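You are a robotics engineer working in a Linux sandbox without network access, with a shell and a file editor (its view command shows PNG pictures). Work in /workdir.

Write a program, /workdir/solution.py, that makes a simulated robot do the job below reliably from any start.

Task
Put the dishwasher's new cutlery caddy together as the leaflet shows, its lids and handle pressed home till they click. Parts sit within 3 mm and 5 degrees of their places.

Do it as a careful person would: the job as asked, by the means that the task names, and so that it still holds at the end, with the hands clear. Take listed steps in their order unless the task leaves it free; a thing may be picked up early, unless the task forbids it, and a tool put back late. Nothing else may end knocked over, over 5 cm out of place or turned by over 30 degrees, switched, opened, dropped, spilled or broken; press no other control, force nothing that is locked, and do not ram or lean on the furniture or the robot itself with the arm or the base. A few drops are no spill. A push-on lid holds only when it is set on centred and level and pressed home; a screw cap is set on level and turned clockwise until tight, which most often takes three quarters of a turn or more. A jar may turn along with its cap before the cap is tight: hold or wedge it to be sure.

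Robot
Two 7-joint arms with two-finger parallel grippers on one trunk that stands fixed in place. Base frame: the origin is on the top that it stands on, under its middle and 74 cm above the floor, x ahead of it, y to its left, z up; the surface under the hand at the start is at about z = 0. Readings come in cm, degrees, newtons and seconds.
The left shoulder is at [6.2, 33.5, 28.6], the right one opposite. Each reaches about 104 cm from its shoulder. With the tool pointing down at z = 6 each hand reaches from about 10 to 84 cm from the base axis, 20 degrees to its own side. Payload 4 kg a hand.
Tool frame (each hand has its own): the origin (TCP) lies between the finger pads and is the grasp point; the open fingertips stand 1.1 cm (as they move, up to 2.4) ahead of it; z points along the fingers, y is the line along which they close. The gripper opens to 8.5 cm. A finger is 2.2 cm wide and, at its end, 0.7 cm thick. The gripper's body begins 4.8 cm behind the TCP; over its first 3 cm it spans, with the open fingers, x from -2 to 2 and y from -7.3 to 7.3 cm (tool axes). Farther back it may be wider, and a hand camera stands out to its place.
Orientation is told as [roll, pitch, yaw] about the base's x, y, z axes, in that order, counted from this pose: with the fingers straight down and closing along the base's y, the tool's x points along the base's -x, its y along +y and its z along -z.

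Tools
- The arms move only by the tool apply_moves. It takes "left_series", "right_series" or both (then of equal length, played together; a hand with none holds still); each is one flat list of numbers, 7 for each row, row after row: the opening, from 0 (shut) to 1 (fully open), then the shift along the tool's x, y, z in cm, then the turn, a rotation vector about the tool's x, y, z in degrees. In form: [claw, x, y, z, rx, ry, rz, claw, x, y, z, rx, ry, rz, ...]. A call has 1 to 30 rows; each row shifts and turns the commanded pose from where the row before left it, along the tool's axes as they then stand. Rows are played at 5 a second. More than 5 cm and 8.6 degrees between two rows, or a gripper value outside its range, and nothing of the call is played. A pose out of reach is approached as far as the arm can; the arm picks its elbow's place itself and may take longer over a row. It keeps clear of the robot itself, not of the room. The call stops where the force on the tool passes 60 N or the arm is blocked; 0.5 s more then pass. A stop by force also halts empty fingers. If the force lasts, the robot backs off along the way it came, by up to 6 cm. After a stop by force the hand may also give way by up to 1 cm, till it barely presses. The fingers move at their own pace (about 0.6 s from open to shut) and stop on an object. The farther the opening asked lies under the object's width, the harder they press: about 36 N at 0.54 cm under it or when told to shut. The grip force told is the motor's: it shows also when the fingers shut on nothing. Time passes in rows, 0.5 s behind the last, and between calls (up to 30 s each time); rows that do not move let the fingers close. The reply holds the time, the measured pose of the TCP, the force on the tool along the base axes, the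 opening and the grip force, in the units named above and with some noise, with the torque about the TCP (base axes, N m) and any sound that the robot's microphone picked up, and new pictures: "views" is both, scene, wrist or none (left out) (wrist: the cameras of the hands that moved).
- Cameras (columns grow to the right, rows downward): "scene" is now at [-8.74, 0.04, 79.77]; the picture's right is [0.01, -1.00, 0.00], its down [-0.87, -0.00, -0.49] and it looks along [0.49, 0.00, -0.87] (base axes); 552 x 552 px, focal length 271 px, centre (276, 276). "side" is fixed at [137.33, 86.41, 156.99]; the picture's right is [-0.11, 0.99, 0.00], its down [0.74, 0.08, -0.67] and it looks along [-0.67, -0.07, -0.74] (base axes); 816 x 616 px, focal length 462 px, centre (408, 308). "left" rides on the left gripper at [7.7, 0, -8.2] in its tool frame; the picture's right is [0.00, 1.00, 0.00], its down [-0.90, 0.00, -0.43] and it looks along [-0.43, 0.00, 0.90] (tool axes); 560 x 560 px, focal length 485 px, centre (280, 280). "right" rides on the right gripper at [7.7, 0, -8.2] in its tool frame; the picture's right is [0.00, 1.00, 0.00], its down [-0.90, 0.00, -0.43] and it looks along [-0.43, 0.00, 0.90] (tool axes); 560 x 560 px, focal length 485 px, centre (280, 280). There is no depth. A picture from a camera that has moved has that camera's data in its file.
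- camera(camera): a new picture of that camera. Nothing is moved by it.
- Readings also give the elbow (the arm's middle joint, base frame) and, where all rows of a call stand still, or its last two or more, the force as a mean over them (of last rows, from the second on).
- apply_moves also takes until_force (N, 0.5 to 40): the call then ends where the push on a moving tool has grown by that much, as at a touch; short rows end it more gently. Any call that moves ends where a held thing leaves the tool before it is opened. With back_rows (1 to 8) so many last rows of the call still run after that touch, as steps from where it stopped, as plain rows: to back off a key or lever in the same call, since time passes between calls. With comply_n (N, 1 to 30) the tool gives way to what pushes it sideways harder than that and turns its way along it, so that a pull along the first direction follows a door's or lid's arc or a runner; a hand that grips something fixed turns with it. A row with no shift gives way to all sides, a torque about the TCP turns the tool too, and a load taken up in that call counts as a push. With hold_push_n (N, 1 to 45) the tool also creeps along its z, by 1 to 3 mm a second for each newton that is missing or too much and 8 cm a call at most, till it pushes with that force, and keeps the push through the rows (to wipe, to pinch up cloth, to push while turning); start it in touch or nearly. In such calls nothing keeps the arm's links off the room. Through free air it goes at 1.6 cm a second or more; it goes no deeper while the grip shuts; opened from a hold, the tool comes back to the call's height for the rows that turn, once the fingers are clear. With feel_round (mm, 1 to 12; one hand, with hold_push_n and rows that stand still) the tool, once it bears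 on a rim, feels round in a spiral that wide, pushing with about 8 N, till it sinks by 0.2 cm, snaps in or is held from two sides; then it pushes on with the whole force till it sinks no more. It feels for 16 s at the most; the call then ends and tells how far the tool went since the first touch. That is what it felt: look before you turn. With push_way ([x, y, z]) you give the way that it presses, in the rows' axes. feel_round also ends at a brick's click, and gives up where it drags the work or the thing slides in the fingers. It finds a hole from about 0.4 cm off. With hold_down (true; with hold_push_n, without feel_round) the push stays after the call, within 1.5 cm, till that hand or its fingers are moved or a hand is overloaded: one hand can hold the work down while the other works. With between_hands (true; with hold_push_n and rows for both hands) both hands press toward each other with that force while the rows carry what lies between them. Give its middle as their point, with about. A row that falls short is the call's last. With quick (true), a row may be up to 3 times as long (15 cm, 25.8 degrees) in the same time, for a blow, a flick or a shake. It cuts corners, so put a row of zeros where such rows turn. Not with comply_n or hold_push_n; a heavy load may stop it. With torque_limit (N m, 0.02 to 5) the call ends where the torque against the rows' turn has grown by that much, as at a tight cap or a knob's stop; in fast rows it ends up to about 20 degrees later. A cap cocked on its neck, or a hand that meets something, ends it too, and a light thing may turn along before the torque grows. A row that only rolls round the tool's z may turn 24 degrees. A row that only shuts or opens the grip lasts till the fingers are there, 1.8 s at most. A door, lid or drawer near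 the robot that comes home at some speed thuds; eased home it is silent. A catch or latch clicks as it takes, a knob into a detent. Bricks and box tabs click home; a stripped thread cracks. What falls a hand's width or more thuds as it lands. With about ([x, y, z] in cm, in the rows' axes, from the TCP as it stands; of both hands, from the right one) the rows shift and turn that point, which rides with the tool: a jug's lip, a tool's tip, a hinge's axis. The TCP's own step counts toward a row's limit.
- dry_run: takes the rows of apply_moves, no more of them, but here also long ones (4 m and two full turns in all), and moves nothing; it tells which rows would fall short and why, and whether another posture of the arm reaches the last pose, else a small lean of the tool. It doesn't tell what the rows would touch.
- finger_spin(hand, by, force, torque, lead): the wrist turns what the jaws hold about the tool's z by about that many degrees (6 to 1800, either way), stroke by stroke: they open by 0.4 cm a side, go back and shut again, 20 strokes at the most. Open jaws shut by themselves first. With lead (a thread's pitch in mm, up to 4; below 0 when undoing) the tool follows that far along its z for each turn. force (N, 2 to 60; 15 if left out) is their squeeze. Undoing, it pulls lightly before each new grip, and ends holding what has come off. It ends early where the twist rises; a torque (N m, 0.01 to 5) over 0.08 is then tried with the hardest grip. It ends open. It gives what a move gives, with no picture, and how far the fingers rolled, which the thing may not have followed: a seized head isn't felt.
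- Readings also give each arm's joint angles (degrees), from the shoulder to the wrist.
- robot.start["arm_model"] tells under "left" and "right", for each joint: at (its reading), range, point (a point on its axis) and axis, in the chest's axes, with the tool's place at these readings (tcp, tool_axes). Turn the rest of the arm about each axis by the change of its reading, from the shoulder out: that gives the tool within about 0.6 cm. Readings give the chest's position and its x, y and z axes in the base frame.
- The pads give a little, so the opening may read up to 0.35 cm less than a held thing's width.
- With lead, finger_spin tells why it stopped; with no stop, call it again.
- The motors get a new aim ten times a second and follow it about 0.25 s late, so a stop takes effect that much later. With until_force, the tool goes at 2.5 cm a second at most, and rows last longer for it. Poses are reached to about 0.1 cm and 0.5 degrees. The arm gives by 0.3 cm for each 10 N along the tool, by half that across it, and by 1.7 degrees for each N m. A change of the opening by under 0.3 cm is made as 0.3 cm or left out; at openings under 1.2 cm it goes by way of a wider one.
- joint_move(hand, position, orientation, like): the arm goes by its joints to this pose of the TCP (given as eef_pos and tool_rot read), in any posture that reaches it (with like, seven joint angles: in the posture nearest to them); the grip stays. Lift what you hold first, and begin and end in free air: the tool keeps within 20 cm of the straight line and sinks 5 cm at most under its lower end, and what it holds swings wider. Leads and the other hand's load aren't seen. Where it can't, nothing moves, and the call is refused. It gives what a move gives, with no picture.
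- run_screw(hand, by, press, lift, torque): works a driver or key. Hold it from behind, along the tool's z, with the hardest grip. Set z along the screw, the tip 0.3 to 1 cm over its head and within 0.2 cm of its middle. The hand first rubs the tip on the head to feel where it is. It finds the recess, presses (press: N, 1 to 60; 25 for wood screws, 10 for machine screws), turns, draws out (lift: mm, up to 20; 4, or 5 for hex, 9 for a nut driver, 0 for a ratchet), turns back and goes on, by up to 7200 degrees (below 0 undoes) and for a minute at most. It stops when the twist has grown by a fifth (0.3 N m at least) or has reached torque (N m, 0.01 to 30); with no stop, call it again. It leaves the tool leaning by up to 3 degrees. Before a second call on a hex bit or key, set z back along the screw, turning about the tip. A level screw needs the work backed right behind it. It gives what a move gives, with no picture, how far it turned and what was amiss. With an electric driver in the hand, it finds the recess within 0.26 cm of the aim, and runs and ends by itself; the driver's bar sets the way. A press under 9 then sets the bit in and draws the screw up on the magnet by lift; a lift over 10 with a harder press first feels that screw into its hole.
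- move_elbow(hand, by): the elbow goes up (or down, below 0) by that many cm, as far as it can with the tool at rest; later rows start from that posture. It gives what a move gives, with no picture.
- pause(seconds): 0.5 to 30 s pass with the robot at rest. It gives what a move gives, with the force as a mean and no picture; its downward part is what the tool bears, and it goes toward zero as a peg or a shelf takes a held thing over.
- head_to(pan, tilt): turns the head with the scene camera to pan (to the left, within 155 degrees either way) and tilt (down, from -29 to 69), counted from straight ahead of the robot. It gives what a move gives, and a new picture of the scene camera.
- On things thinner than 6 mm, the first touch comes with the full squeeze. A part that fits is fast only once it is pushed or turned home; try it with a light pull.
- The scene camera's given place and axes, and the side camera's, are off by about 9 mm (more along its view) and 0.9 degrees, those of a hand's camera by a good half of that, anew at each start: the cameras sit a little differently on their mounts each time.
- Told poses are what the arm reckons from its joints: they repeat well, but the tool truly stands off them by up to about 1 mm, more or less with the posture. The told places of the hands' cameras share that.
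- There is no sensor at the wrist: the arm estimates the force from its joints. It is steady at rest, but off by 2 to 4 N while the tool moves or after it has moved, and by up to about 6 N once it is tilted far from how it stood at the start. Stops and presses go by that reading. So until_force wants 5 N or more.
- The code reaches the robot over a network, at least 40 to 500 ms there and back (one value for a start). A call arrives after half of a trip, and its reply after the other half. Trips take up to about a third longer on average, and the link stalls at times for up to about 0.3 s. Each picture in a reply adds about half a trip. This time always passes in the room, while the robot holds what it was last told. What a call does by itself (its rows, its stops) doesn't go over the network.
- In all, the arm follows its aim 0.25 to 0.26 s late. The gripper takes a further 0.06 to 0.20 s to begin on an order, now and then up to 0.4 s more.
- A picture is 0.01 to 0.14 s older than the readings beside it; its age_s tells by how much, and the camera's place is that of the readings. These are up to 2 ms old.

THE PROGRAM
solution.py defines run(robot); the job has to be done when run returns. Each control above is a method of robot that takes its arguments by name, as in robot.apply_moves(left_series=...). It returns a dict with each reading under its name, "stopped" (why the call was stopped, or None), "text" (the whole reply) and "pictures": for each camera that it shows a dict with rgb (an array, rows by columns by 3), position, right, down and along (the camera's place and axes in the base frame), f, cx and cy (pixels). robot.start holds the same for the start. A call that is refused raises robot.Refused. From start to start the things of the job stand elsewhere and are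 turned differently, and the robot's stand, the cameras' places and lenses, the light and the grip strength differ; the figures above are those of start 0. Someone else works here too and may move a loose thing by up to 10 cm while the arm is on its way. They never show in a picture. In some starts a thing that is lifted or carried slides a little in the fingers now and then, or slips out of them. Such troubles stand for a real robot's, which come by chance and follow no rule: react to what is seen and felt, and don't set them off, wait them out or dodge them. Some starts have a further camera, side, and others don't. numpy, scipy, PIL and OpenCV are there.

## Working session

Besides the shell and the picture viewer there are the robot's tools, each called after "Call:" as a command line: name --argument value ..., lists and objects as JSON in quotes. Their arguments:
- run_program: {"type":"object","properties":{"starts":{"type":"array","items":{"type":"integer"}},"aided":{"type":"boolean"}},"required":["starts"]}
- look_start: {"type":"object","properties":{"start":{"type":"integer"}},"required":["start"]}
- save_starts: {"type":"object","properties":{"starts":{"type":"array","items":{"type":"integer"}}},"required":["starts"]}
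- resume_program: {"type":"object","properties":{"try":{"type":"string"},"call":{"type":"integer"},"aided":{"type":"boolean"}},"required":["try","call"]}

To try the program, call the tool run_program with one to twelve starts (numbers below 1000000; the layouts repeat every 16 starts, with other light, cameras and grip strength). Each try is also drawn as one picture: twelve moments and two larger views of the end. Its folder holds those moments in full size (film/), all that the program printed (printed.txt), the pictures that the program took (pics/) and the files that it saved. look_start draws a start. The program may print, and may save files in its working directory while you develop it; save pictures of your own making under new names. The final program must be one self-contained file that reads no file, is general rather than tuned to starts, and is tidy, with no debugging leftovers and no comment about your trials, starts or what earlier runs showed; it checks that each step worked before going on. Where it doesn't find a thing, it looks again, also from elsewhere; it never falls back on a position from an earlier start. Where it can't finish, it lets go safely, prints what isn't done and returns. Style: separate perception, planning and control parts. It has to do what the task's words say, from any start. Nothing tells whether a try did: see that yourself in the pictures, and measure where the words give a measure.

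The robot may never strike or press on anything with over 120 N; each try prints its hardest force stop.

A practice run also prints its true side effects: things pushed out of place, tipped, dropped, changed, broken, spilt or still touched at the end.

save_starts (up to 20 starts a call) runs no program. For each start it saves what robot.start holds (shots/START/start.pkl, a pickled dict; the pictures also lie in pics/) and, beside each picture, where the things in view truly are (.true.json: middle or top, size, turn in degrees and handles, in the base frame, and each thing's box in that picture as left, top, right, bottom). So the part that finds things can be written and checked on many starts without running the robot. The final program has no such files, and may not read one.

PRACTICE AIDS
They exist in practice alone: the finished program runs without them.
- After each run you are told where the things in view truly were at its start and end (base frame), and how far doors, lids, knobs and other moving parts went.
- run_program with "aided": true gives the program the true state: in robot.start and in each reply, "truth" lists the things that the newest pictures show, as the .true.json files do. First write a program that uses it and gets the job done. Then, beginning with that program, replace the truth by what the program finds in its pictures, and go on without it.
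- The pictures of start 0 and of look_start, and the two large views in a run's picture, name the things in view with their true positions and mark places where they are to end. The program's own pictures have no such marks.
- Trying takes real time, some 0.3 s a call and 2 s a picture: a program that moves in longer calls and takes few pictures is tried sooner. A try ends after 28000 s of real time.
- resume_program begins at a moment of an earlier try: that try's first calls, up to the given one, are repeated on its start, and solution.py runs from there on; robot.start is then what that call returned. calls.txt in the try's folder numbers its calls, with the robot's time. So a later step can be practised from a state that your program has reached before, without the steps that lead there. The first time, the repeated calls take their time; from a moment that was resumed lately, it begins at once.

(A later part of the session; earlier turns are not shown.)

Call:
run_program --starts '[0,1,2,4,5,7]' --aided true

```text
start 0: the program ran to its end; ended at 317 s after 174 calls; force stops 0; side effects: none; picture: runs/012_start0/film.png
truly, at the start (base frame, cm): long divider middle [37.8, -28.0, 5.3], turned -90.0 degrees; cross divider middle [26.5, -28.8, 5.3], turned -90.0 degrees; cross divider middle [26.5, -19.3, 5.3], turned -90.0 degrees; cross divider middle [26.5, -37.8, 5.3], turned -90.0 degrees; blue grid lid middle [31.2, 39.0, 2.0], turned -116.0 degrees; blue grid lid middle [22.2, 38.3, 2.0], turned 87.0 degrees; blue grid lid middle [41.0, 34.5, 2.0], turned -90.0 degrees; blue grid lid middle [35.3, 25.0, 2.0], turned 65.0 degrees; orange grid lid middle [20.4, 9.7, 2.0], turned -73.0 degrees; orange grid lid middle [22.3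, -10.5, 2.0], turned 41.0 degrees; caddy handle middle [45.0, -26.0, 5.9], turned -90.0 degrees; caddy leaflet middle [59.5, 0.0, 13.3], turned -90.0 degrees; cutlery caddy shell middle [36.0, 0.0, 5.6], turned -90.0 degrees; brown parts board middle [33.5, 0.0, 1.5], turned -90.0 degrees
truly, at the end (base frame, cm): long divider middle [35.9, -0.1, 5.7], turned -90.0 degrees; cross divider middle [35.9, 5.8, 5.7], turned -90.0 degrees; cross divider middle [35.8, -0.1, 5.7], turned -90.0 degrees; cross divider middle [35.8, -6.0, 5.7], turned -90.0 degrees; blue grid lid middle [32.1, 26.1, 2.0], turned -109.0 degrees; blue grid lid middle [22.2, 38.3, 2.0], turned 87.0 degrees; blue grid lid middle [38.8, 2.9, 11.0], turned -90.0 degrees; blue grid lid middle [38.8, -3.1, 11.0], turned 90.0 degrees; orange grid lid middle [20.4, 9.7, 2.0], turned -73.0 degrees; orange grid lid middle [22.3, -10.5, 2.0], turned 41.0 degrees; caddy handle middle [45.0, -26.0, 5.9], turned -90.0 degrees; cutlery caddy shell middle [35.9, -0.1, 5.6], turned -90.0 degrees; brown parts board middle [33.5, 0.0, 1.5], turned -90.0 degrees; teal t-shirt middle [31.1, -56.7, 3.2], its own corners (two of the hem, then the upper outer ends) [[31.5, -64.6, 0.1], [30.7, -57.4, 0.1], [40.9, -51.8, 0.1], [23.4, -62.2, 0.1]], the middle of its top edge [33.3, -48.3, 0.5], 21% lying open; caddy leaflet middle [59.5, 0.0, 13.3], turned -90.0 degrees
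EXC Dropped('the part slipped out of the fingers')
calls 174 real 415 cpu 29

start 1: the program ran to its end; ended at 387 s after 168 calls; force stops 0; side effects: none; picture: runs/012_start1/film.png
truly, at the start (base frame, cm): long divider middle [37.8, -28.0, 5.3], turned -90.0 degrees; cross divider middle [26.5, -28.8, 5.3], turned -90.0 degrees; cross divider middle [26.5, -19.3, 5.3], turned -90.0 degrees; cross divider middle [26.5, -37.8, 5.3], turned -90.0 degrees; blue grid lid middle [32.0, 34.5, 2.0], turned -90.0 degrees; blue grid lid middle [21.9, 37.3, 2.0], turned 178.0 degrees; blue grid lid middle [39.9, 38.5, 2.0], turned -112.0 degrees; blue grid lid middle [36.7, 25.8, 2.0], turned -98.0 degrees; orange grid lid middle [23.6, 6.6, 2.0], turned 127.0 degrees; orange grid lid middle [12.0, -10.9, 1.2], turned 132.0 degrees; caddy handle middle [45.0, -26.0, 5.9], turned -90.0 degrees; cutlery caddy shell middle [36.0, 0.0, 5.6], turned -90.0 degrees; caddy leaflet middle [59.4, 1.0, 13.3], turned -90.0 degrees; brown parts board middle [33.5, 0.0, 1.5], turned -90.0 degrees
truly, at the end (base frame, cm): long divider middle [34.2, -9.6, 5.7], turned -86.0 degrees; cross divider middle [33.9, -3.7, 11.8], turned -104.0 degrees; cross divider middle [34.2, -9.5, 5.7], turned -86.0 degrees; cross divider middle [34.6, -15.4, 5.7], turned -86.0 degrees; blue grid lid middle [31.5, 31.8, 2.0], turned -90.0 degrees; blue grid lid middle [21.4, 34.6, 2.0], turned 177.0 degrees; blue grid lid middle [39.4, 35.7, 2.0], turned -112.0 degrees; blue grid lid middle [46.5, -4.7, 1.9], turned -131.0 degrees; orange grid lid middle [23.0, 3.9, 2.0], turned 127.0 degrees; orange grid lid middle [12.0, -10.9, 1.2], turned 132.0 degrees;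 caddy handle middle [44.3, -28.8, 5.9], turned -90.0 degrees; teal t-shirt middle [31.1, -56.7, 3.2], its own corners (two of the hem, then the upper outer ends) [[31.5, -64.6, 0.1], [30.7, -57.4, 0.1], [40.9, -51.8, 0.1], [23.4, -62.2, 0.1]], the middle of its top edge [33.3, -48.3, 0.5], 21% lying open; brown parts board middle [32.8, -2.8, 1.5], turned -90.0 degrees; caddy leaflet middle [59.4, 1.0, 13.3], turned -90.0 degrees
EXC Trouble('the blue lid is not where it was')
calls 168 real 504 cpu 29

start 2: the program ran to its end; ended at 139 s after 53 calls; force stops 0; side effects: none; picture: runs/012_start2/film.png
truly, at the start (base frame, cm): long divider middle [37.8, -23.0, 5.3], turned -90.0 degrees; cross divider middle [26.5, -23.8, 5.3], turned -90.0 degrees; cross divider middle [26.5, -14.3, 5.3], turned -90.0 degrees; cross divider middle [26.5, -32.8, 5.3], turned -90.0 degrees; blue grid lid middle [33.0, 30.3, 2.0], turned 113.0 degrees; blue grid lid middle [16.8, 42.6, 1.6], turned 98.0 degrees; blue grid lid middle [41.0, 39.5, 2.0], turned -90.0 degrees; blue grid lid middle [31.7, 43.9, 2.0], turned -12.0 degrees; orange grid lid middle [22.7, 7.5, 2.0], turned -90.0 degrees; orange grid lid middle [17.1, -7.1, 1.7], turned 143.0 degrees; caddy handle middle [45.0, -21.0, 5.9], turned -90.0 degrees; caddy leaflet middle [60.4, 6.2, 13.3], turned -90.0 degrees; cutlery caddy shell middle [36.0, 5.0, 5.6], turned -90.0 degrees; brown parts board middle [33.5, 5.0, 1.5], turned -90.0 degrees
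truly, at the end (base frame, cm): long divider middle [36.0, 5.0, 5.7], turned -90.0 degrees; cross divider middle [26.5, -23.8, 5.3], turned -90.0 degrees; cross divider middle [26.5, -14.3, 5.3], turned -90.0 degrees; cross divider middle [26.5, -32.8, 5.3], turned -90.0 degrees; blue grid lid middle [33.0, 30.3, 2.0], turned 113.0 degrees; blue grid lid middle [16.8, 42.6, 1.6], turned 98.0 degrees; blue grid lid middle [41.0, 39.5, 2.0], turned -90.0 degrees; blue grid lid middle [31.7, 43.9, 2.0], turned -12.0 degrees; orange grid lid middle [22.7, 7.5, 2.0], turned -90.0 degrees; orange grid lid middle [17.1, -7.1, 1.7], turned 143.0 degrees; caddy handle middle [45.0, -21.0, 5.9], turned -90.0 degrees; cutlery caddy shell middle [36.0, 5.0, 5.6], turned -90.0 degrees; brown parts board middle [33.5, 5.0, 1.5], turned -90.0 degrees; caddy leaflet middle [60.4, 6.2, 13.3], turned -90.0 degrees; teal t-shirt middle [31.1, -51.7, 3.2], its own corners (two of the hem, then the upper outer ends) [[31.5, -59.6, 0.1], [30.7, -52.4, 0.1], [40.9, -46.8, 0.1], [23.4, -57.2, 0.1]], the middle of its top edge [33.3, -43.3, 0.5], 21% lying open
EXC Trouble('the cross divider is not where it was')
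calls 53 real 213 cpu 31

start 4: the program ran to its end; ended at 114 s after 30 calls; force stops 0; side effects: none; picture: runs/012_start4/film.png
truly, at the start (base frame, cm): long divider middle [32.8, -28.0, 5.3], turned -90.0 degrees; cross divider middle [21.5, -28.8, 5.3], turned -90.0 degrees; cross divider middle [21.5, -19.3, 5.3], turned -90.0 degrees; cross divider middle [21.5, -37.8, 5.3], turned -90.0 degrees; blue grid lid middle [27.7, 40.5, 2.0], turned -156.0 degrees; blue grid lid middle [15.8, 41.8, 1.7], turned -148.0 degrees; blue grid lid middle [35.4, 31.9, 2.0], turned 7.0 degrees; blue grid lid middle [36.0, 24.0, 2.0], turned -90.0 degrees; orange grid lid middle [17.4, 5.4, 2.0], turned -88.0 degrees; orange grid lid middle [8.1, -17.0, 1.2], turned 14.0 degrees; caddy handle middle [40.0, -26.0, 5.9], turned -90.0 degrees; caddy leaflet middle [54.5, 0.0, 13.3], turned -90.0 degrees; cutlery caddy shell middle [31.0, 0.0, 5.6], turned -90.0 degrees; brown parts board middle [28.5, 0.0, 1.5], turned -90.0 degrees
truly, at the end (base frame, cm): long divider middle [32.8, -28.0, 5.3], turned -90.0 degrees; cross divider middle [21.5, -28.8, 5.3], turned -90.0 degrees; cross divider middle [21.5, -19.3, 5.3], turned -90.0 degrees; cross divider middle [21.5, -37.8, 5.3], turned -90.0 degrees; blue grid lid middle [27.7, 40.5, 2.0], turned -156.0 degrees; blue grid lid middle [15.8, 41.8, 1.7], turned -148.0 degrees; blue grid lid middle [35.4, 31.9, 2.0], turned 7.0 degrees; blue grid lid middle [36.0, 24.0, 2.0], turned -90.0 degrees; orange grid lid middle [17.4, 5.4, 2.0], turned -88.0 degrees; orange grid lid middle [8.1, -17.0, 1.2], turned 14.0 degrees; caddy handle middle [40.0, -26.0, 5.9], turned -90.0 degrees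; teal t-shirt middle [26.1, -56.7, 3.2], its own corners (two of the hem, then the upper outer ends) [[26.5, -64.6, 0.1], [25.7, -57.4, 0.1], [35.9, -51.8, 0.1], [18.4, -62.2, 0.1]], the middle of its top edge [28.3, -48.3, 0.5], 21% lying open
EXC Trouble('the left arm did not get to its goal (out of reach)')
calls 30 real 168 cpu 35

start 5: the program ran to its end; ended at 102 s after 30 calls; force stops 0; side effects: none; picture: runs/012_start5/film.png
truly, at the start (base frame, cm): long divider middle [37.8, -23.0, 5.3], turned -90.0 degrees; cross divider middle [26.5, -23.8, 5.3], turned -90.0 degrees; cross divider middle [26.5, -14.3, 5.3], turned -90.0 degrees; cross divider middle [26.5, -32.8, 5.3], turned -90.0 degrees; blue grid lid middle [38.6, 47.2, 1.7], turned 93.0 degrees; blue grid lid middle [26.1, 46.4, 1.9], turned 22.0 degrees; blue grid lid middle [41.0, 39.5, 2.0], turned -90.0 degrees; blue grid lid middle [41.0, 29.0, 2.0], turned -90.0 degrees; orange grid lid middle [22.1, 10.4, 2.0], turned -18.0 degrees; orange grid lid middle [13.1, -11.2, 1.2], turned 111.0 degrees; caddy handle middle [45.0, -21.0, 5.9], turned -90.0 degrees; caddy leaflet middle [59.5, 5.0, 13.3], turned -90.0 degrees; cutlery caddy shell middle [36.0, 5.0, 5.6], turned -90.0 degrees; brown parts board middle [33.5, 5.0, 1.5], turned -90.0 degrees
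truly, at the end (base frame, cm): long divider middle [37.8, -23.0, 5.3], turned -90.0 degrees; cross divider middle [26.5, -23.8, 5.3], turned -90.0 degrees; cross divider middle [26.5, -14.3, 5.3], turned -90.0 degrees; cross divider middle [26.5, -32.8, 5.3], turned -90.0 degrees; blue grid lid middle [38.6, 47.2, 1.7], turned 93.0 degrees; blue grid lid middle [26.1, 46.4, 1.9], turned 22.0 degrees; blue grid lid middle [41.0, 39.5, 2.0], turned -90.0 degrees; blue grid lid middle [41.0, 29.0, 2.0], turned -90.0 degrees; orange grid lid middle [22.1, 10.4, 2.0], turned -18.0 degrees; orange grid lid middle [13.1, -11.2, 1.2], turned 111.0 degrees; caddy handle middle [45.0, -21.0, 5.9], turned -90.0 degrees; cutlery caddy shell middle [36.0, 5.0, 5.6], turned -90.0 degrees; brown parts board middle [33.5, 5.0, 1.5], turned -90.0 degrees; caddy leaflet middle [59.5, 5.0, 13.3], turned -90.0 degrees
EXC IndexError('list index out of range')
calls 30 real 148 cpu 28

start 7: the program ran to its end; ended at 81 s after 20 calls; force stops 0; side effects: none; picture: runs/012_start7/film.png
truly, at the start (base frame, cm): long divider middle [37.8, -23.0, 5.3], turned -90.0 degrees; cross divider middle [26.5, -23.8, 5.3], turned -90.0 degrees; cross divider middle [26.5, -14.3, 5.3], turned -90.0 degrees; cross divider middle [26.5, -32.8, 5.3], turned -90.0 degrees; blue grid lid middle [32.0, 39.5, 2.0], turned -90.0 degrees; blue grid lid middle [21.9, 44.8, 2.0], turned -40.0 degrees; blue grid lid middle [40.9, 41.7, 2.0], turned 45.0 degrees; blue grid lid middle [37.9, 28.8, 2.0], turned -132.0 degrees; orange grid lid middle [21.3, 10.4, 2.0], turned 148.0 degrees; orange grid lid middle [24.9, -8.5, 2.0], turned 161.0 degrees; caddy handle middle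 [45.0, -21.0, 5.9], turned -90.0 degrees; caddy leaflet middle [59.5, 5.0, 13.3], turned -90.0 degrees; cutlery caddy shell middle [36.0, 5.0, 5.6], turned -90.0 degrees; brown parts board middle [33.5, 5.0, 1.5], turned -90.0 degrees
truly, at the end (base frame, cm): long divider middle [37.8, -23.0, 5.3], turned -90.0 degrees; cross divider middle [26.5, -23.8, 5.3], turned -90.0 degrees; cross divider middle [26.5, -14.3, 5.3], turned -90.0 degrees; cross divider middle [26.5, -32.8, 5.3], turned -90.0 degrees; blue grid lid middle [32.0, 39.5, 2.0], turned -90.0 degrees; blue grid lid middle [21.9, 44.8, 2.0], turned -40.0 degrees; blue grid lid middle [40.9, 41.7, 2.0], turned 45.0 degrees; blue grid lid middle [37.9, 28.8, 2.0], turned -132.0 degrees; orange grid lid middle [21.3, 10.4, 2.0], turned 148.0 degrees; orange grid lid middle [24.9, -8.5, 2.0], turned 161.0 degrees; caddy handle middle [45.0, -21.0, 5.9], turned -90.0 degrees; teal t-shirt middle [31.1, -51.7, 3.2], its own corners (two of the hem, then the upper outer ends) [[31.5, -59.6, 0.1], [30.7, -52.4, 0.1], [40.9, -46.8, 0.1], [23.4, -57.2, 0.1]], the middle of its top edge [33.3, -43.3, 0.5], 21% lying open
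EXC Trouble('the left arm did not get to its goal (out of reach)')
calls 20 real 124 cpu 25
```

```bash
cd /workdir; wc -l src/*.py w/*.py; ls runs
```

```text
   110 src/a_geometry.py
   169 src/b_models.py
   214 src/c_perception.py
   179 src/e_planning.py
   122 src/f_control.py
   264 src/g_job.py
  1053 w/all.py
    15 w/crop.py
    63 w/dev.py
    16 w/e1.py
    59 w/fit0.py
    18 w/l1.py
    31 w/lib0.py
    45 w/lib1.py
    11 w/logm.py
    11 w/m1.py
     5 w/m2.py
    18 w/m3.py
    14 w/mont.py
    20 w/rect.py
     7 w/sub.py
    13 w/t1.py
    14 w/t2.py
    18 w/t3.py
     9 w/t4.py
    45 w/z_dev.py
    32 w/z_trace.py
  2575 total
002_start0
003_start0
004_start0
005_start0
006_start1
007_start1
008_start1
009_start3
009_start4
010_start0
010_start11
010_start13
010_start14
010_start15
010_start2
010_start3
010_start4
010_start5
010_start6
010_start8
010_start9
011_start1
012_start0
012_start1
012_start2
012_start4
012_start5
012_start7
```

```bash
cd /workdir; cat src/a_geometry.py src/b_models.py
```

```text
"""Puts the cutlery caddy together in the order of its leaflet.

The long divider, the three cross dividers, the four blue lids, the two orange lids and the handle
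are found in pictures, measured again in the fingers, set in by touch and checked.
Lengths are in cm, angles in degrees and forces in newtons; poses are 4 x 4 matrices in the base frame.
"""
import itertools
from dataclasses import dataclass, field

import cv2
import numpy as np
from scipy import ndimage
from scipy.optimize import least_squares
from scipy.spatial.transform import Rotation


# ----------------------------------------------------------------------------------------------
# Geometry
# ----------------------------------------------------------------------------------------------

def frame(shift=(0, 0, 0), turn=(0, 0, 0)):
    """The pose with this origin and this rotation vector."""
    pose = np.eye(4)
    pose[:3, :3] = cv2.Rodrigues(np.radians(np.array(turn, float)))[0]
    pose[:3, 3] = shift
    return pose


def inverse(pose):
    back = np.eye(4)
    back[:3, :3] = pose[:3, :3].T
    back[:3, 3] = -pose[:3, :3].T @ pose[:3, 3]
    return back


def place(pose, points):
    return np.asarray(points, float) @ pose[:3, :3].T + pose[:3, 3]


def shifted(pose, x=0.0, y=0.0, z=0.0):
    """The pose moved along the base axes."""
    return frame((x, y, z)) @ pose


def at_height(pose, z):
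    return shifted(pose, z=z - pose[2, 3])


def turn_between(first, second):
    """The rotation vector from one pose to the other, in the first one's axes."""
    return Rotation.from_matrix(first[:3, :3].T @ second[:3, :3]).as_rotvec(degrees=True)


def distance(first, second):
    return float(np.linalg.norm(first[:3, 3] - second[:3, 3]))


def heading(pose):
    return float(np.degrees(np.arctan2(pose[1, 0], pose[0, 0])))


def tilt(pose):
    return float(np.degrees(np.arccos(np.clip(pose[2, 2], -1, 1))))


def wrapped(angle, period=360.0):
    return (angle + period / 2) % period - period / 2


def level(pose):
    """The upright pose with the same origin and heading."""
    return frame(pose[:3, 3], (0, 0, heading(pose)))


@dataclass
class Box:
    pose: np.ndarray
    half: np.ndarray

    @staticmethod
    def spanning(xs, ys, zs):
        ends = np.array([xs, ys, zs], float)
        return Box(frame(ends.mean(1)), np.ptp(ends, axis=1) / 2)

    def moved(self, pose):
        return Box(pose @ self.pose, self.half)

    def grown(self, margin):
        return Box(self.pose, self.half + margin)

    def gaps(self, points):
        """The distance of each point from the box, below zero inside it."""
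        beyond = np.abs(place(inverse(self.pose), points)) - self.half
        return np.linalg.norm(np.maximum(beyond, 0), axis=-1) + np.minimum(beyond.max(-1), 0)

    def hides(self, eye, points):
        """Whether the box stands between the eye and each point."""
        back = inverse(self.pose)
        start = place(back, eye)
        ray = place(back, points) - start
        ray[np.abs(ray) < 1e-9] = 1e-9
        one, other = (-self.half - start) / ray, (self.half - start) / ray
        enters, leaves = np.minimum(one, other).max(-1), np.maximum(one, other).min(-1)
        return (enters < leaves) & (leaves > 0) & (enters < 0.998)

    def surface(self, spacing):
        """Points spread over the faces."""
        axes = [np.linspace(-h, h, int(np.ceil(2 * h / spacing)) + 1) for h in self.half]
        grid = np.stack(np.meshgrid(*axes), -1).reshape(-1, 3)
        return place(self.pose, grid[(np.abs(grid) > self.half - 1e-6).any(1)])


# ----------------------------------------------------------------------------------------------
# The parts and the hand
# ----------------------------------------------------------------------------------------------

UP = np.array([0.0, 0.0, 1.0])


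class Outline:
    """Points on a part's edges.

    Each row holds a point, its edge's direction, the way into the face that it borders, that face's
    normal and, for an edge that counts only as silhouette, the normal of the face beyond it.
    """

    def __init__(self):
        self.rows = np.zeros((0, 15))

    def edge(self, start, end, inward, normal=UP, beyond=(0, 0, 0), spacing=0.4):
        start, end = np.array(start, float), np.array(end, float)
        length = np.linalg.norm(end - start)
        count = max(1, round(length / spacing))
        points = start + np.outer((np.arange(count) + 0.5) / count, end - start)
        rest = np.concatenate([(end - start) / length, inward, normal, beyond])
        self.rows = np.vstack([self.rows, np.hstack([points, np.tile(rest, (count, 1))])])

    def rectangle(self, xs, ys, z, spacing=0.4, hole=False):
        """Adds the border of a level face, or of a hole in one."""
        for end, way in ((0, 1), (1, -1)):
            way = -way if hole else way
            self.edge((xs[end], ys[0], z), (xs[end], ys[1], z), (way, 0, 0), spacing=spacing)
            self.edge((xs[0], ys[end], z), (xs[1], ys[end], z), (0, way, 0), spacing=spacing)

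    def silhouette(self, box, along, rounding=0.0, spacing=0.5):
        """Adds those edges of a box, which may be rounded, that run along one of its axes."""
        first, second, length = np.eye(3)[[(along + 1) % 3, (along + 2) % 3, along]]
        corners = []
        for quarter, signs in enumerate(((1, 1), (-1, 1), (-1, -1), (1, -1))):
            middle = box.pose[:3, 3] + (signs[0] * first + signs[1] * second) * (box.half - rounding)
            for angle in np.radians(90 * quarter + np.linspace(0, 90, 4 if rounding else 1)):
                corners.append(middle + rounding * (np.cos(angle) * first + np.sin(angle) * second))
        sides = np.roll(corners, -1, 0) - corners
        sides /= np.linalg.norm(sides, axis=1, keepdims=True)
        normals = np.cross(sides, length)
        reach = length * (box.half - rounding)
        for i, corner in enumerate(corners):
            self.edge(corner - reach, corner + reach, sides[i], normals[i], normals[i - 1], spacing)
            self.edge(corner - reach, corner + reach, -sides[i - 1], normals[i - 1], normals[i], spacing)


@dataclass(eq=False)
class Shape:
    """A kind of part. Its frame lies in the middle of its top face, with z up."""
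    name: str
    colour: tuple               # weights of red, green and blue that make it stand out
    outline: Outline
    solids: list                # boxes that it fills
    height: float               # of its top face over its foot
    spread: tuple               # how far it may stand from a rough upright pose, along and about its axes
    screens: list = field(default_factory=list)     # boxes that hide its own edges

    @property
    def length(self):
        return 2 * float(np.linalg.norm(self.outline.rows[:, :2], axis=1).max())

    @property
    def heading_step(self):
        return min(4.0, 45.0 / self.length)


BOARD_TOP = 0.8
SHELL_HEIGHT = 9.5
DIVIDER_HEIGHT = 9.1
DIVIDER_HALF = 0.2
CELL_PITCH = 5.9
SLOT_HALF = 0.25
LID_HALF = (2.85, 2.9)
LID_DEPTH = 0.8
TAB = Box.spanning((-1.55, 1.55), (-0.25, 0.25), (0, 1.5))
HANDLE_HEIGHT = 10.2


def shell_shape():
    outline = Outline()
    outline.rectangle((-5.6, 5.6), (-11.6, 11.6), 0, hole=True)
    for s in (1, -1):
        outline.edge((5.9 * s, -11.9, 0), (5.9 * s, 11.9, 0), (-s, 0, 0))
        outline.edge((-1.12, 13.35 * s, 0), (1.12, 13.35 * s, 0), (0, -s, 0), spacing=0.25)
        outline.rectangle((-0.92, 0.92), sorted((12.1 * s, 13.12 * s)), 0, spacing=0.3, hole=True)
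        for t in (1, -1):
            outline.edge((1.2 * t, 11.9 * s, 0), (5.9 * t, 11.9 * s, 0), (0, -s, 0))
            outline.edge((1.12 * t, 12.0 * s, 0), (1.12 * t, 13.35 * s, 0), (-t, 0, 0), spacing=0.25)
    solids = [Box.spanning((-5.9, 5.9), (-11.9, 11.9), (-SHELL_HEIGHT, 0)),
              Box.spanning((-1.12, 1.12), (-13.35, 13.35), (-3, 0))]
    return Shape("shell", (0, 0, 1), outline, solids, SHELL_HEIGHT, (1, 1, 1, 1, 1, 2))


def divider_shape(name, half_length, slots):
    """A plate that runs along x, with slots in its top edge at the given places."""
    outline = Outline()
    ends = [-half_length] + [s + d for s in slots for d in (-SLOT_HALF, SLOT_HALF)] + [half_length]
    for xs in zip(ends[::2], ends[1::2]):
        for s in (1, -1):
            outline.edge((xs[0], DIVIDER_HALF * s, 0), (xs[1], DIVIDER_HALF * s, 0), (0, -s, 0), spacing=0.3)
        for x, s in zip(xs, (1, -1)):
            outline.edge((x, -0.1, 0), (x, 0.1, 0), (s, 0, 0), spacing=0.05)
    plate = Box.spanning((-half_length, half_length), (-DIVIDER_HALF, DIVIDER_HALF), (-DIVIDER_HEIGHT, 0))
    outline.silhouette(plate, along=2)
    return Shape(name, (0, 0, 1), outline, [plate], DIVIDER_HEIGHT, (1, 1, 0.5, 2, 0.3, 3))


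def lid_shape(name, colour, holes, pitch, width):
    """A square grid with a tab on top that runs along x."""
    outline = Outline()
    outline.rectangle((-LID_HALF[0], LID_HALF[0]), (-LID_HALF[1], LID_HALF[1]), 0, spacing=0.2)
    for i, j in itertools.product(np.arange(holes) - (holes - 1) / 2, repeat=2):
        xs, ys = (k * p + np.array([-w, w]) / 2 for k, p, w in zip((i, j), pitch, width))
        outline.rectangle(xs, ys, 0, hole=True)
    plate = Box.spanning((-LID_HALF[0], LID_HALF[0]), (-LID_HALF[1], LID_HALF[1]), (-LID_DEPTH, 0))
    return Shape(name, colour, outline, [plate, TAB], LID_DEPTH, (1, 1, 1, 6, 6, 5), [TAB.grown(0.05)])


def handle_shape():
    """A bar that runs along x, with a leg at each end."""
    outline = Outline()
    bar = Box.spanning((-13.05, 13.05), (-0.8, 0.8), (-1.2, 0))
    legs = [Box.spanning((12.25 * s, 12.95 * s), (-0.75, 0.75), (-HANDLE_HEIGHT, -1.2)) for s in (1, -1)]
    outline.silhouette(bar, along=0, rounding=0.3, spacing=0.4)
    outline.silhouette(bar, along=1, rounding=0.3, spacing=0.1)
    for leg in legs:
        outline.silhouette(leg, along=2, spacing=0.8)
    return Shape("handle", (-1.2, 0, 0.5), outline, [bar] + legs, HANDLE_HEIGHT, (1, 1, 0.5, 2, 0.3, 3),
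                 [bar.grown(-0.12)])


SHELL = shell_shape()
LONG_DIVIDER = divider_shape("long divider", 11.5, (-CELL_PITCH, 0, CELL_PITCH))
CROSS_DIVIDER = divider_shape("cross divider", 5.5, ())
BLUE_LID = lid_shape("blue lid", (-0.6, 0, 1), 3, (1.635, 1.67), (1.365, 1.40))
ORANGE_LID = lid_shape("orange lid", (1, 0, 0), 7, (0.705, 0.72), (0.41, 0.43))
HANDLE = handle_shape()
LIDS = (BLUE_LID, ORANGE_LID)

FINGER_REACH = 2.4
CAMERA_IN_TOOL = frame((7.7, 0, -8.2), (0, -25.5, 0)) @ frame(turn=(0, 0, 90))


def finger_boxes(opening):
    """The fingers and their links, in the tool's frame."""
    tip = FINGER_REACH - 1.3 * (opening / 8.5) ** 2
    inner = opening / 2
    knuckle = 6.4 + 0.9 * min(1.0, opening / 5)
    boxes = []
    for s in (1, -1):
        boxes.append(Box.spanning((-1.1, 1.1), (inner * s, (inner + 0.75) * s), (tip - 0.7, tip)))
        boxes.append(Box.spanning((-1.1, 1.1), (inner * s, (inner + 1.4) * s), (tip - 4.2, tip - 0.7)))
        for share, (near, far) in zip((0.25, 0.55, 0.85, 1), ((4.2, 5.4), (5.4, 6.6), (6.6, 7.8), (7.8, 11))):
            outer = inner + 2.2 + share * (knuckle - inner - 2.2)
            boxes.append(Box.spanning((-2, 2), (inner * (1 - share) * s, outer * s), (tip - far, tip - near)))
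    return boxes


def hand_boxes(opening):
    """All of the hand with its camera and wrist, in the tool's frame."""
    return finger_boxes(opening) + [
        Box.spanning((-3.8, 3.8), (-3.8, 3.8), (-24, -8.6)),
        Box.spanning((3.8, 10.2), (-1.4, 1.4), (-12.5, -8.0)),
        Box.spanning((3.8, 8.2), (-4.6, 4.6), (-17.5, -13.8))]
```

```bash
cd /workdir; cat src/c_perception.py
```

```text
# ----------------------------------------------------------------------------------------------
# Perception: measuring in pictures
# ----------------------------------------------------------------------------------------------

class View:
    """A picture, where it was taken from and the boxes known to stand in the way."""

    def __init__(self, picture, mount=np.eye(4), screens=()):
        self.rgb = picture["rgb"].astype(np.float32)
        self.focal = float(picture["f"])
        self.centre = np.array([picture["cx"], picture["cy"]], float) - 0.5
        self.told = frame(picture["position"])
        axes = np.column_stack([picture["right"], picture["down"], picture["along"]])
        self.told[:3, :3] = Rotation.from_matrix(axes).as_matrix()
        self.pose = self.told @ mount
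        self.screens = list(screens)
        self._channels = {}

    def channel(self, colour):
        if colour not in self._channels:
            self._channels[colour] = self.rgb @ np.array(colour, np.float32)
        return self._channels[colour]

    def pixels(self, points, pose=None):
        seen = place(inverse(self.pose if pose is None else pose), points)
        return self.centre + self.focal * seen[..., :2] / np.maximum(seen[..., 2:], 0.1)

    def on_plane(self, pixels, height):
        """Where the rays through these pixels meet a level plane."""
        flat = (np.asarray(pixels, float) - self.centre) / self.focal
        rays = np.concatenate([flat, np.ones_like(flat[..., :1])], -1) @ self.pose[:3, :3].T
        return self.pose[:3, 3] + rays * (height - self.pose[2, 3]) / np.minimum(rays[..., 2:], -0.05)

    def shows(self, points, screens=(), border=3):
        """Whether each point is in the picture and not hidden."""
        pixels = self.pixels(points)
        shown = ((pixels > border) & (pixels < np.array(self.rgb.shape[1::-1]) - 1 - border)).all(-1)
        for box in [*self.screens, *screens]:
            shown &= ~box.hides(self.pose[:3, 3], points)
        return shown

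    def sample(self, image, pixels):
        pixels = pixels.astype(np.float32)
        return cv2.remap(image, pixels[..., 0], pixels[..., 1], cv2.INTER_LINEAR, borderMode=cv2.BORDER_REPLICATE)


@dataclass
class Sighting:
    """A fitted pose, the share of the visible outline that lies on edges, and how much was visible."""
    pose: np.ndarray
    support: float
    points: int


def visible_outline(view, shape, pose, screens):
    """The outline points that a view shows: in the part's frame, as pixels, and their inward normals."""
    rows = shape.outline.rows
    to_eye = place(inverse(pose), view.pose[:3, 3]) - rows[:, :3]
    to_eye /= np.linalg.norm(to_eye, axis=1, keepdims=True)
    rows = rows[((to_eye * rows[:, 9:12]).sum(1) > 0) & ((to_eye * rows[:, 12:15]).sum(1) <= 0)]
    rows = rows[view.shows(place(pose, rows[:, :3]), [*screens, *(box.moved(pose) for box in shape.screens)])]
    pixels, ahead, inside = (view.pixels(place(pose, rows[:, :3] + step))
                             for step in (0, 0.01 * rows[:, 3:6], 0.01 * rows[:, 6:9]))
    normals = (ahead - pixels) @ [[0, 1], [-1, 0]]
    normals /= np.linalg.norm(normals, axis=1, keepdims=True) + 1e-12
    normals *= np.sign(((inside - pixels) * normals).sum(1, keepdims=True))
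    return rows[:, :3], pixels, normals


def find_edges(view, colour, pixels, normals, reach):
    """The offset along each normal to the best rising edge within reach, and how clear that edge is."""
    if not len(pixels):
        return np.zeros(0), np.zeros(0)
    step, pad = 0.25, 10
    offsets = np.arange(-round(reach / step) - pad, round(reach / step) + pad + 1) * step
    line = pixels[:, None] + offsets[None, :, None] * normals[:, None]
    along = (normals @ [[0, 1], [-1, 0]])[:, None]
    profile = np.mean([view.sample(view.channel(colour), line + k * along) for k in (-1.5, -0.5, 0.5, 1.5)], 0)
    slope = ndimage.gaussian_filter1d(profile, 0.7 / step, axis=1, order=1) / step
    before, middle, after = (slope[:, pad + k:slope.shape[1] - pad + k] for k in (-1, 0, 1))
    offsets = offsets[pad:-pad]
    merit = np.where((middle >= before) & (middle > after), middle, 0) * np.exp(-(offsets / reach) ** 2)
    best = np.arange(len(pixels)), merit.argmax(1)
    bend = np.minimum(before[best] - 2 * middle[best] + after[best], -1e-6)
    offset = offsets[best[1]] + step * np.clip((before[best] - after[best]) / (2 * bend), -1, 1)
    strength = np.where(merit[best] > 0, middle[best], 0)
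    return offset, strength ** 2 / (strength ** 2 + 3.0 ** 2)


def fit_pose(shape, views, guess, spread, screens=(), reach=6.0, start=None):
    """Fits a part's outline to the edges in some views.

    spread tells how far the pose may lie from the guess, along and about the part's own axes.
    """
    spread = np.append(spread, 0.3)
    state = np.zeros(7)     # shift, turn, and the pixels by which the part's colour bleeds outward
    if start is not None:
        state[:6] = np.concatenate([place(inverse(guess), start[:3, 3]), turn_between(guess, start)])
    nudges = np.diag([1e-3] * 3 + [1e-2] * 3 + [1e-2])

    def pose_of(values):
        return guess @ frame(values[:3], values[3:6])

    def matches(radius):
        found = []
        for view in views:
            points, pixels, normals = visible_outline(view, shape, pose_of(state), screens)
            offset, clarity = find_edges(view, shape.colour, pixels, normals, radius)
            found.append((view, points, pixels + offset[:, None] * normals, normals, clarity))
        return found

    def misses(values, found):
        pose = pose_of(values)
        return np.concatenate([((view.pixels(place(pose, points)) - edges) * normals).sum(1) - values[6]
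                               for view, points, edges, normals, _ in found])

    for radius in np.geomspace(reach, 1.75, max(2, round(2.2 * np.log2(reach)))):
        found = matches(radius)
        clarity = np.concatenate([match[4] for match in found])
        scale = max(0.45, radius / 4)
        for _ in range(4):
            miss = misses(state, found)
            slopes = np.column_stack([(misses(state + n, found) - miss) / n.sum() for n in nudges])
            weight = clarity / (1 + (miss / scale) ** 2) / (2.0 * scale) ** 2
            state -= np.linalg.solve(slopes.T @ (weight[:, None] * slopes) + np.diag(spread ** -2.0),
                                     slopes.T @ (weight * miss) + state / spread ** 2)
    found = matches(2.5)
    agree = np.concatenate([match[4] for match in found]) * np.exp(-(misses(state, found) / 1.2) ** 2)
    return Sighting(pose_of(state), float(agree.sum() / max(len(agree), 12)), len(agree))


def scan_plane(view, shape, plane, radius, headings, cell=0.12, count=1, screens=()):
    """The likeliest poses of a part whose top face lies in a plane, around its origin, with their scores."""
    rows = shape.outline.rows
    rows = rows[(rows[:, 11] > 0.01) & (rows[:, 14] <= 0.01) & (rows[:, 2] > -0.5)]
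    inward = rows[:, 6:8] / np.linalg.norm(rows[:, 6:8], axis=1, keepdims=True)
    size = int(np.linalg.norm(rows[:, :2], axis=1).max() / cell) + 2
    ticks = np.arange(-int(radius / cell) - size, int(radius / cell) + size + 1) * cell
    grid = np.stack([*np.meshgrid(ticks, ticks, indexing="ij"), np.zeros((len(ticks),) * 2)], -1)
    blur = max(0.3, 0.4 * cell * view.focal / distance(view.pose, plane))
    flat = view.sample(cv2.GaussianBlur(view.channel(shape.colour), (0, 0), blur), view.pixels(place(plane, grid)))
    slope = np.stack([ndimage.gaussian_filter(flat, 0.8, order=order) for order in ((1, 0), (0, 1))], -1)
    slope /= np.linalg.norm(slope, axis=-1, keepdims=True) + 6.0
    shown = view.shows(place(plane, grid[::3, ::3]), screens, border=1)
    slope *= shown.repeat(3, 0).repeat(3, 1)[:len(ticks), :len(ticks), None]
    best = np.full((len(ticks) - 2 * size,) * 2, -1.0)
    turned = np.zeros_like(best)
    for angle in headings:
        turn = frame(turn=(0, 0, angle))[:2, :2]
        spots = np.round(rows[:, :2] @ turn.T / cell).astype(int) + size
        stencil = np.zeros((2 * size + 1, 2 * size + 1, 2), np.float32)
        np.add.at(stencil, tuple(spots.T), inward @ turn.T / len(rows))
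        score = cv2.matchTemplate(slope, stencil, cv2.TM_CCORR)
        turned[score > best] = angle
        best = np.maximum(best, score)
    peaks = np.argwhere(best == ndimage.maximum_filter(best, int(4.0 / cell)))
    peaks = sorted(map(tuple, peaks), key=lambda peak: -best[peak])[:count]
    return [(best[i, j], plane @ frame(grid[i + size, j + size], (0, 0, turned[i, j]))) for i, j in peaks]


def tab_share(view, shape, pose):
    """How well the lid's colour fills the place where its tab should hide the holes."""
    tab = [(x, y, 1.45) for x in np.linspace(-1.35, 1.35, 28) for y in (-0.1, 0.1)]
    return np.percentile(view.sample(view.channel(shape.colour), view.pixels(place(pose, [tab]))), 15)


def refine(shape, view, rough, screens=()):
    """The best fit among starts at several heights and tilts around a rough pose."""
    tips = [(0, 0, 0)]
    if shape in LIDS:
        tips += [(11 * np.cos(angle), 11 * np.sin(angle), 0) for angle in np.arange(8) * np.pi / 4]
    starts = []
    for rise, tip in itertools.product((-0.9, 0, 0.9) if shape in LIDS else (-1, -0.5, 0, 0.5, 1), tips):
        plane = level(rough) @ frame(turn=tip)
        plane[:3, 3] = view.on_plane(view.pixels(rough[:3, 3]), rough[2, 3] + rise)
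        starts += scan_plane(view, shape, plane, 1.2, np.arange(-3, 4) * shape.heading_step / 2, screens=screens)
    starts.sort(key=lambda start: -start[0])
    fits = [fit_pose(shape, [view], pose, shape.spread, screens, reach=3.5) for _, pose in starts[:3]]
    best = max(fits, key=lambda fit: fit.support)
    if shape in LIDS:
        other = fit_pose(shape, [view], best.pose @ frame(turn=(0, 0, 90)), shape.spread, screens, reach=3.5)
        best = max(best, other, key=lambda fit: tab_share(view, shape, fit.pose))
    return best


def search(shape, view, middle, radius, screens=(), count=1):
    """The upright parts of one kind that a view shows around a place, best first."""
    plane = frame((*middle[:2], BOARD_TOP + shape.height))
    headings = np.arange(0, 90 if shape in LIDS else 180, shape.heading_step)
    cell = 0.12 if shape in LIDS else 0.2
    found = [refine(shape, view, pose, screens)
             for score, pose in scan_plane(view, shape, plane, radius, headings, cell, count, screens) if score > 0.12]
    return sorted(found, key=lambda sighting: -sighting.support)


def calibrate_camera(views, shell_poses):
    """How a hand camera sits on its mount, and the shell's pose, from the shell as seen from several sides."""
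    corners = np.array([(x, y, 0) for x in (-5.9, 5.9) for y in (-11.9, 0, 11.9)])
    seen = [view.pixels(place(pose, corners)) for view, pose in zip(views, shell_poses)]
    guess = level(shell_poses[0])
    spread = np.array([0.4] * 3 + [0.5] * 3 + [3, 3, 3, 0.05, 0.05, 3] + [0.03] * 3 * len(views))

    def misses(values):
        mount, shell = frame(values[:3], values[3:6]), guess @ frame(values[6:9], values[9:12])
        errors = [view.pixels(place(shell, corners), shifted(view.told, *sag) @ mount) - pixels
                  for view, pixels, sag in zip(views, seen, values[12:].reshape(-1, 3))]
        return np.concatenate([np.ravel(errors) / 0.15, values / spread])

    result = least_squares(misses, np.zeros(len(spread)), x_scale=spread)
    values = result.x
    misfit = float(np.sqrt(np.mean(result.fun ** 2)))
    return frame(values[:3], values[3:6]), level(guess @ frame(values[6:9], values[9:12])), misfit
```

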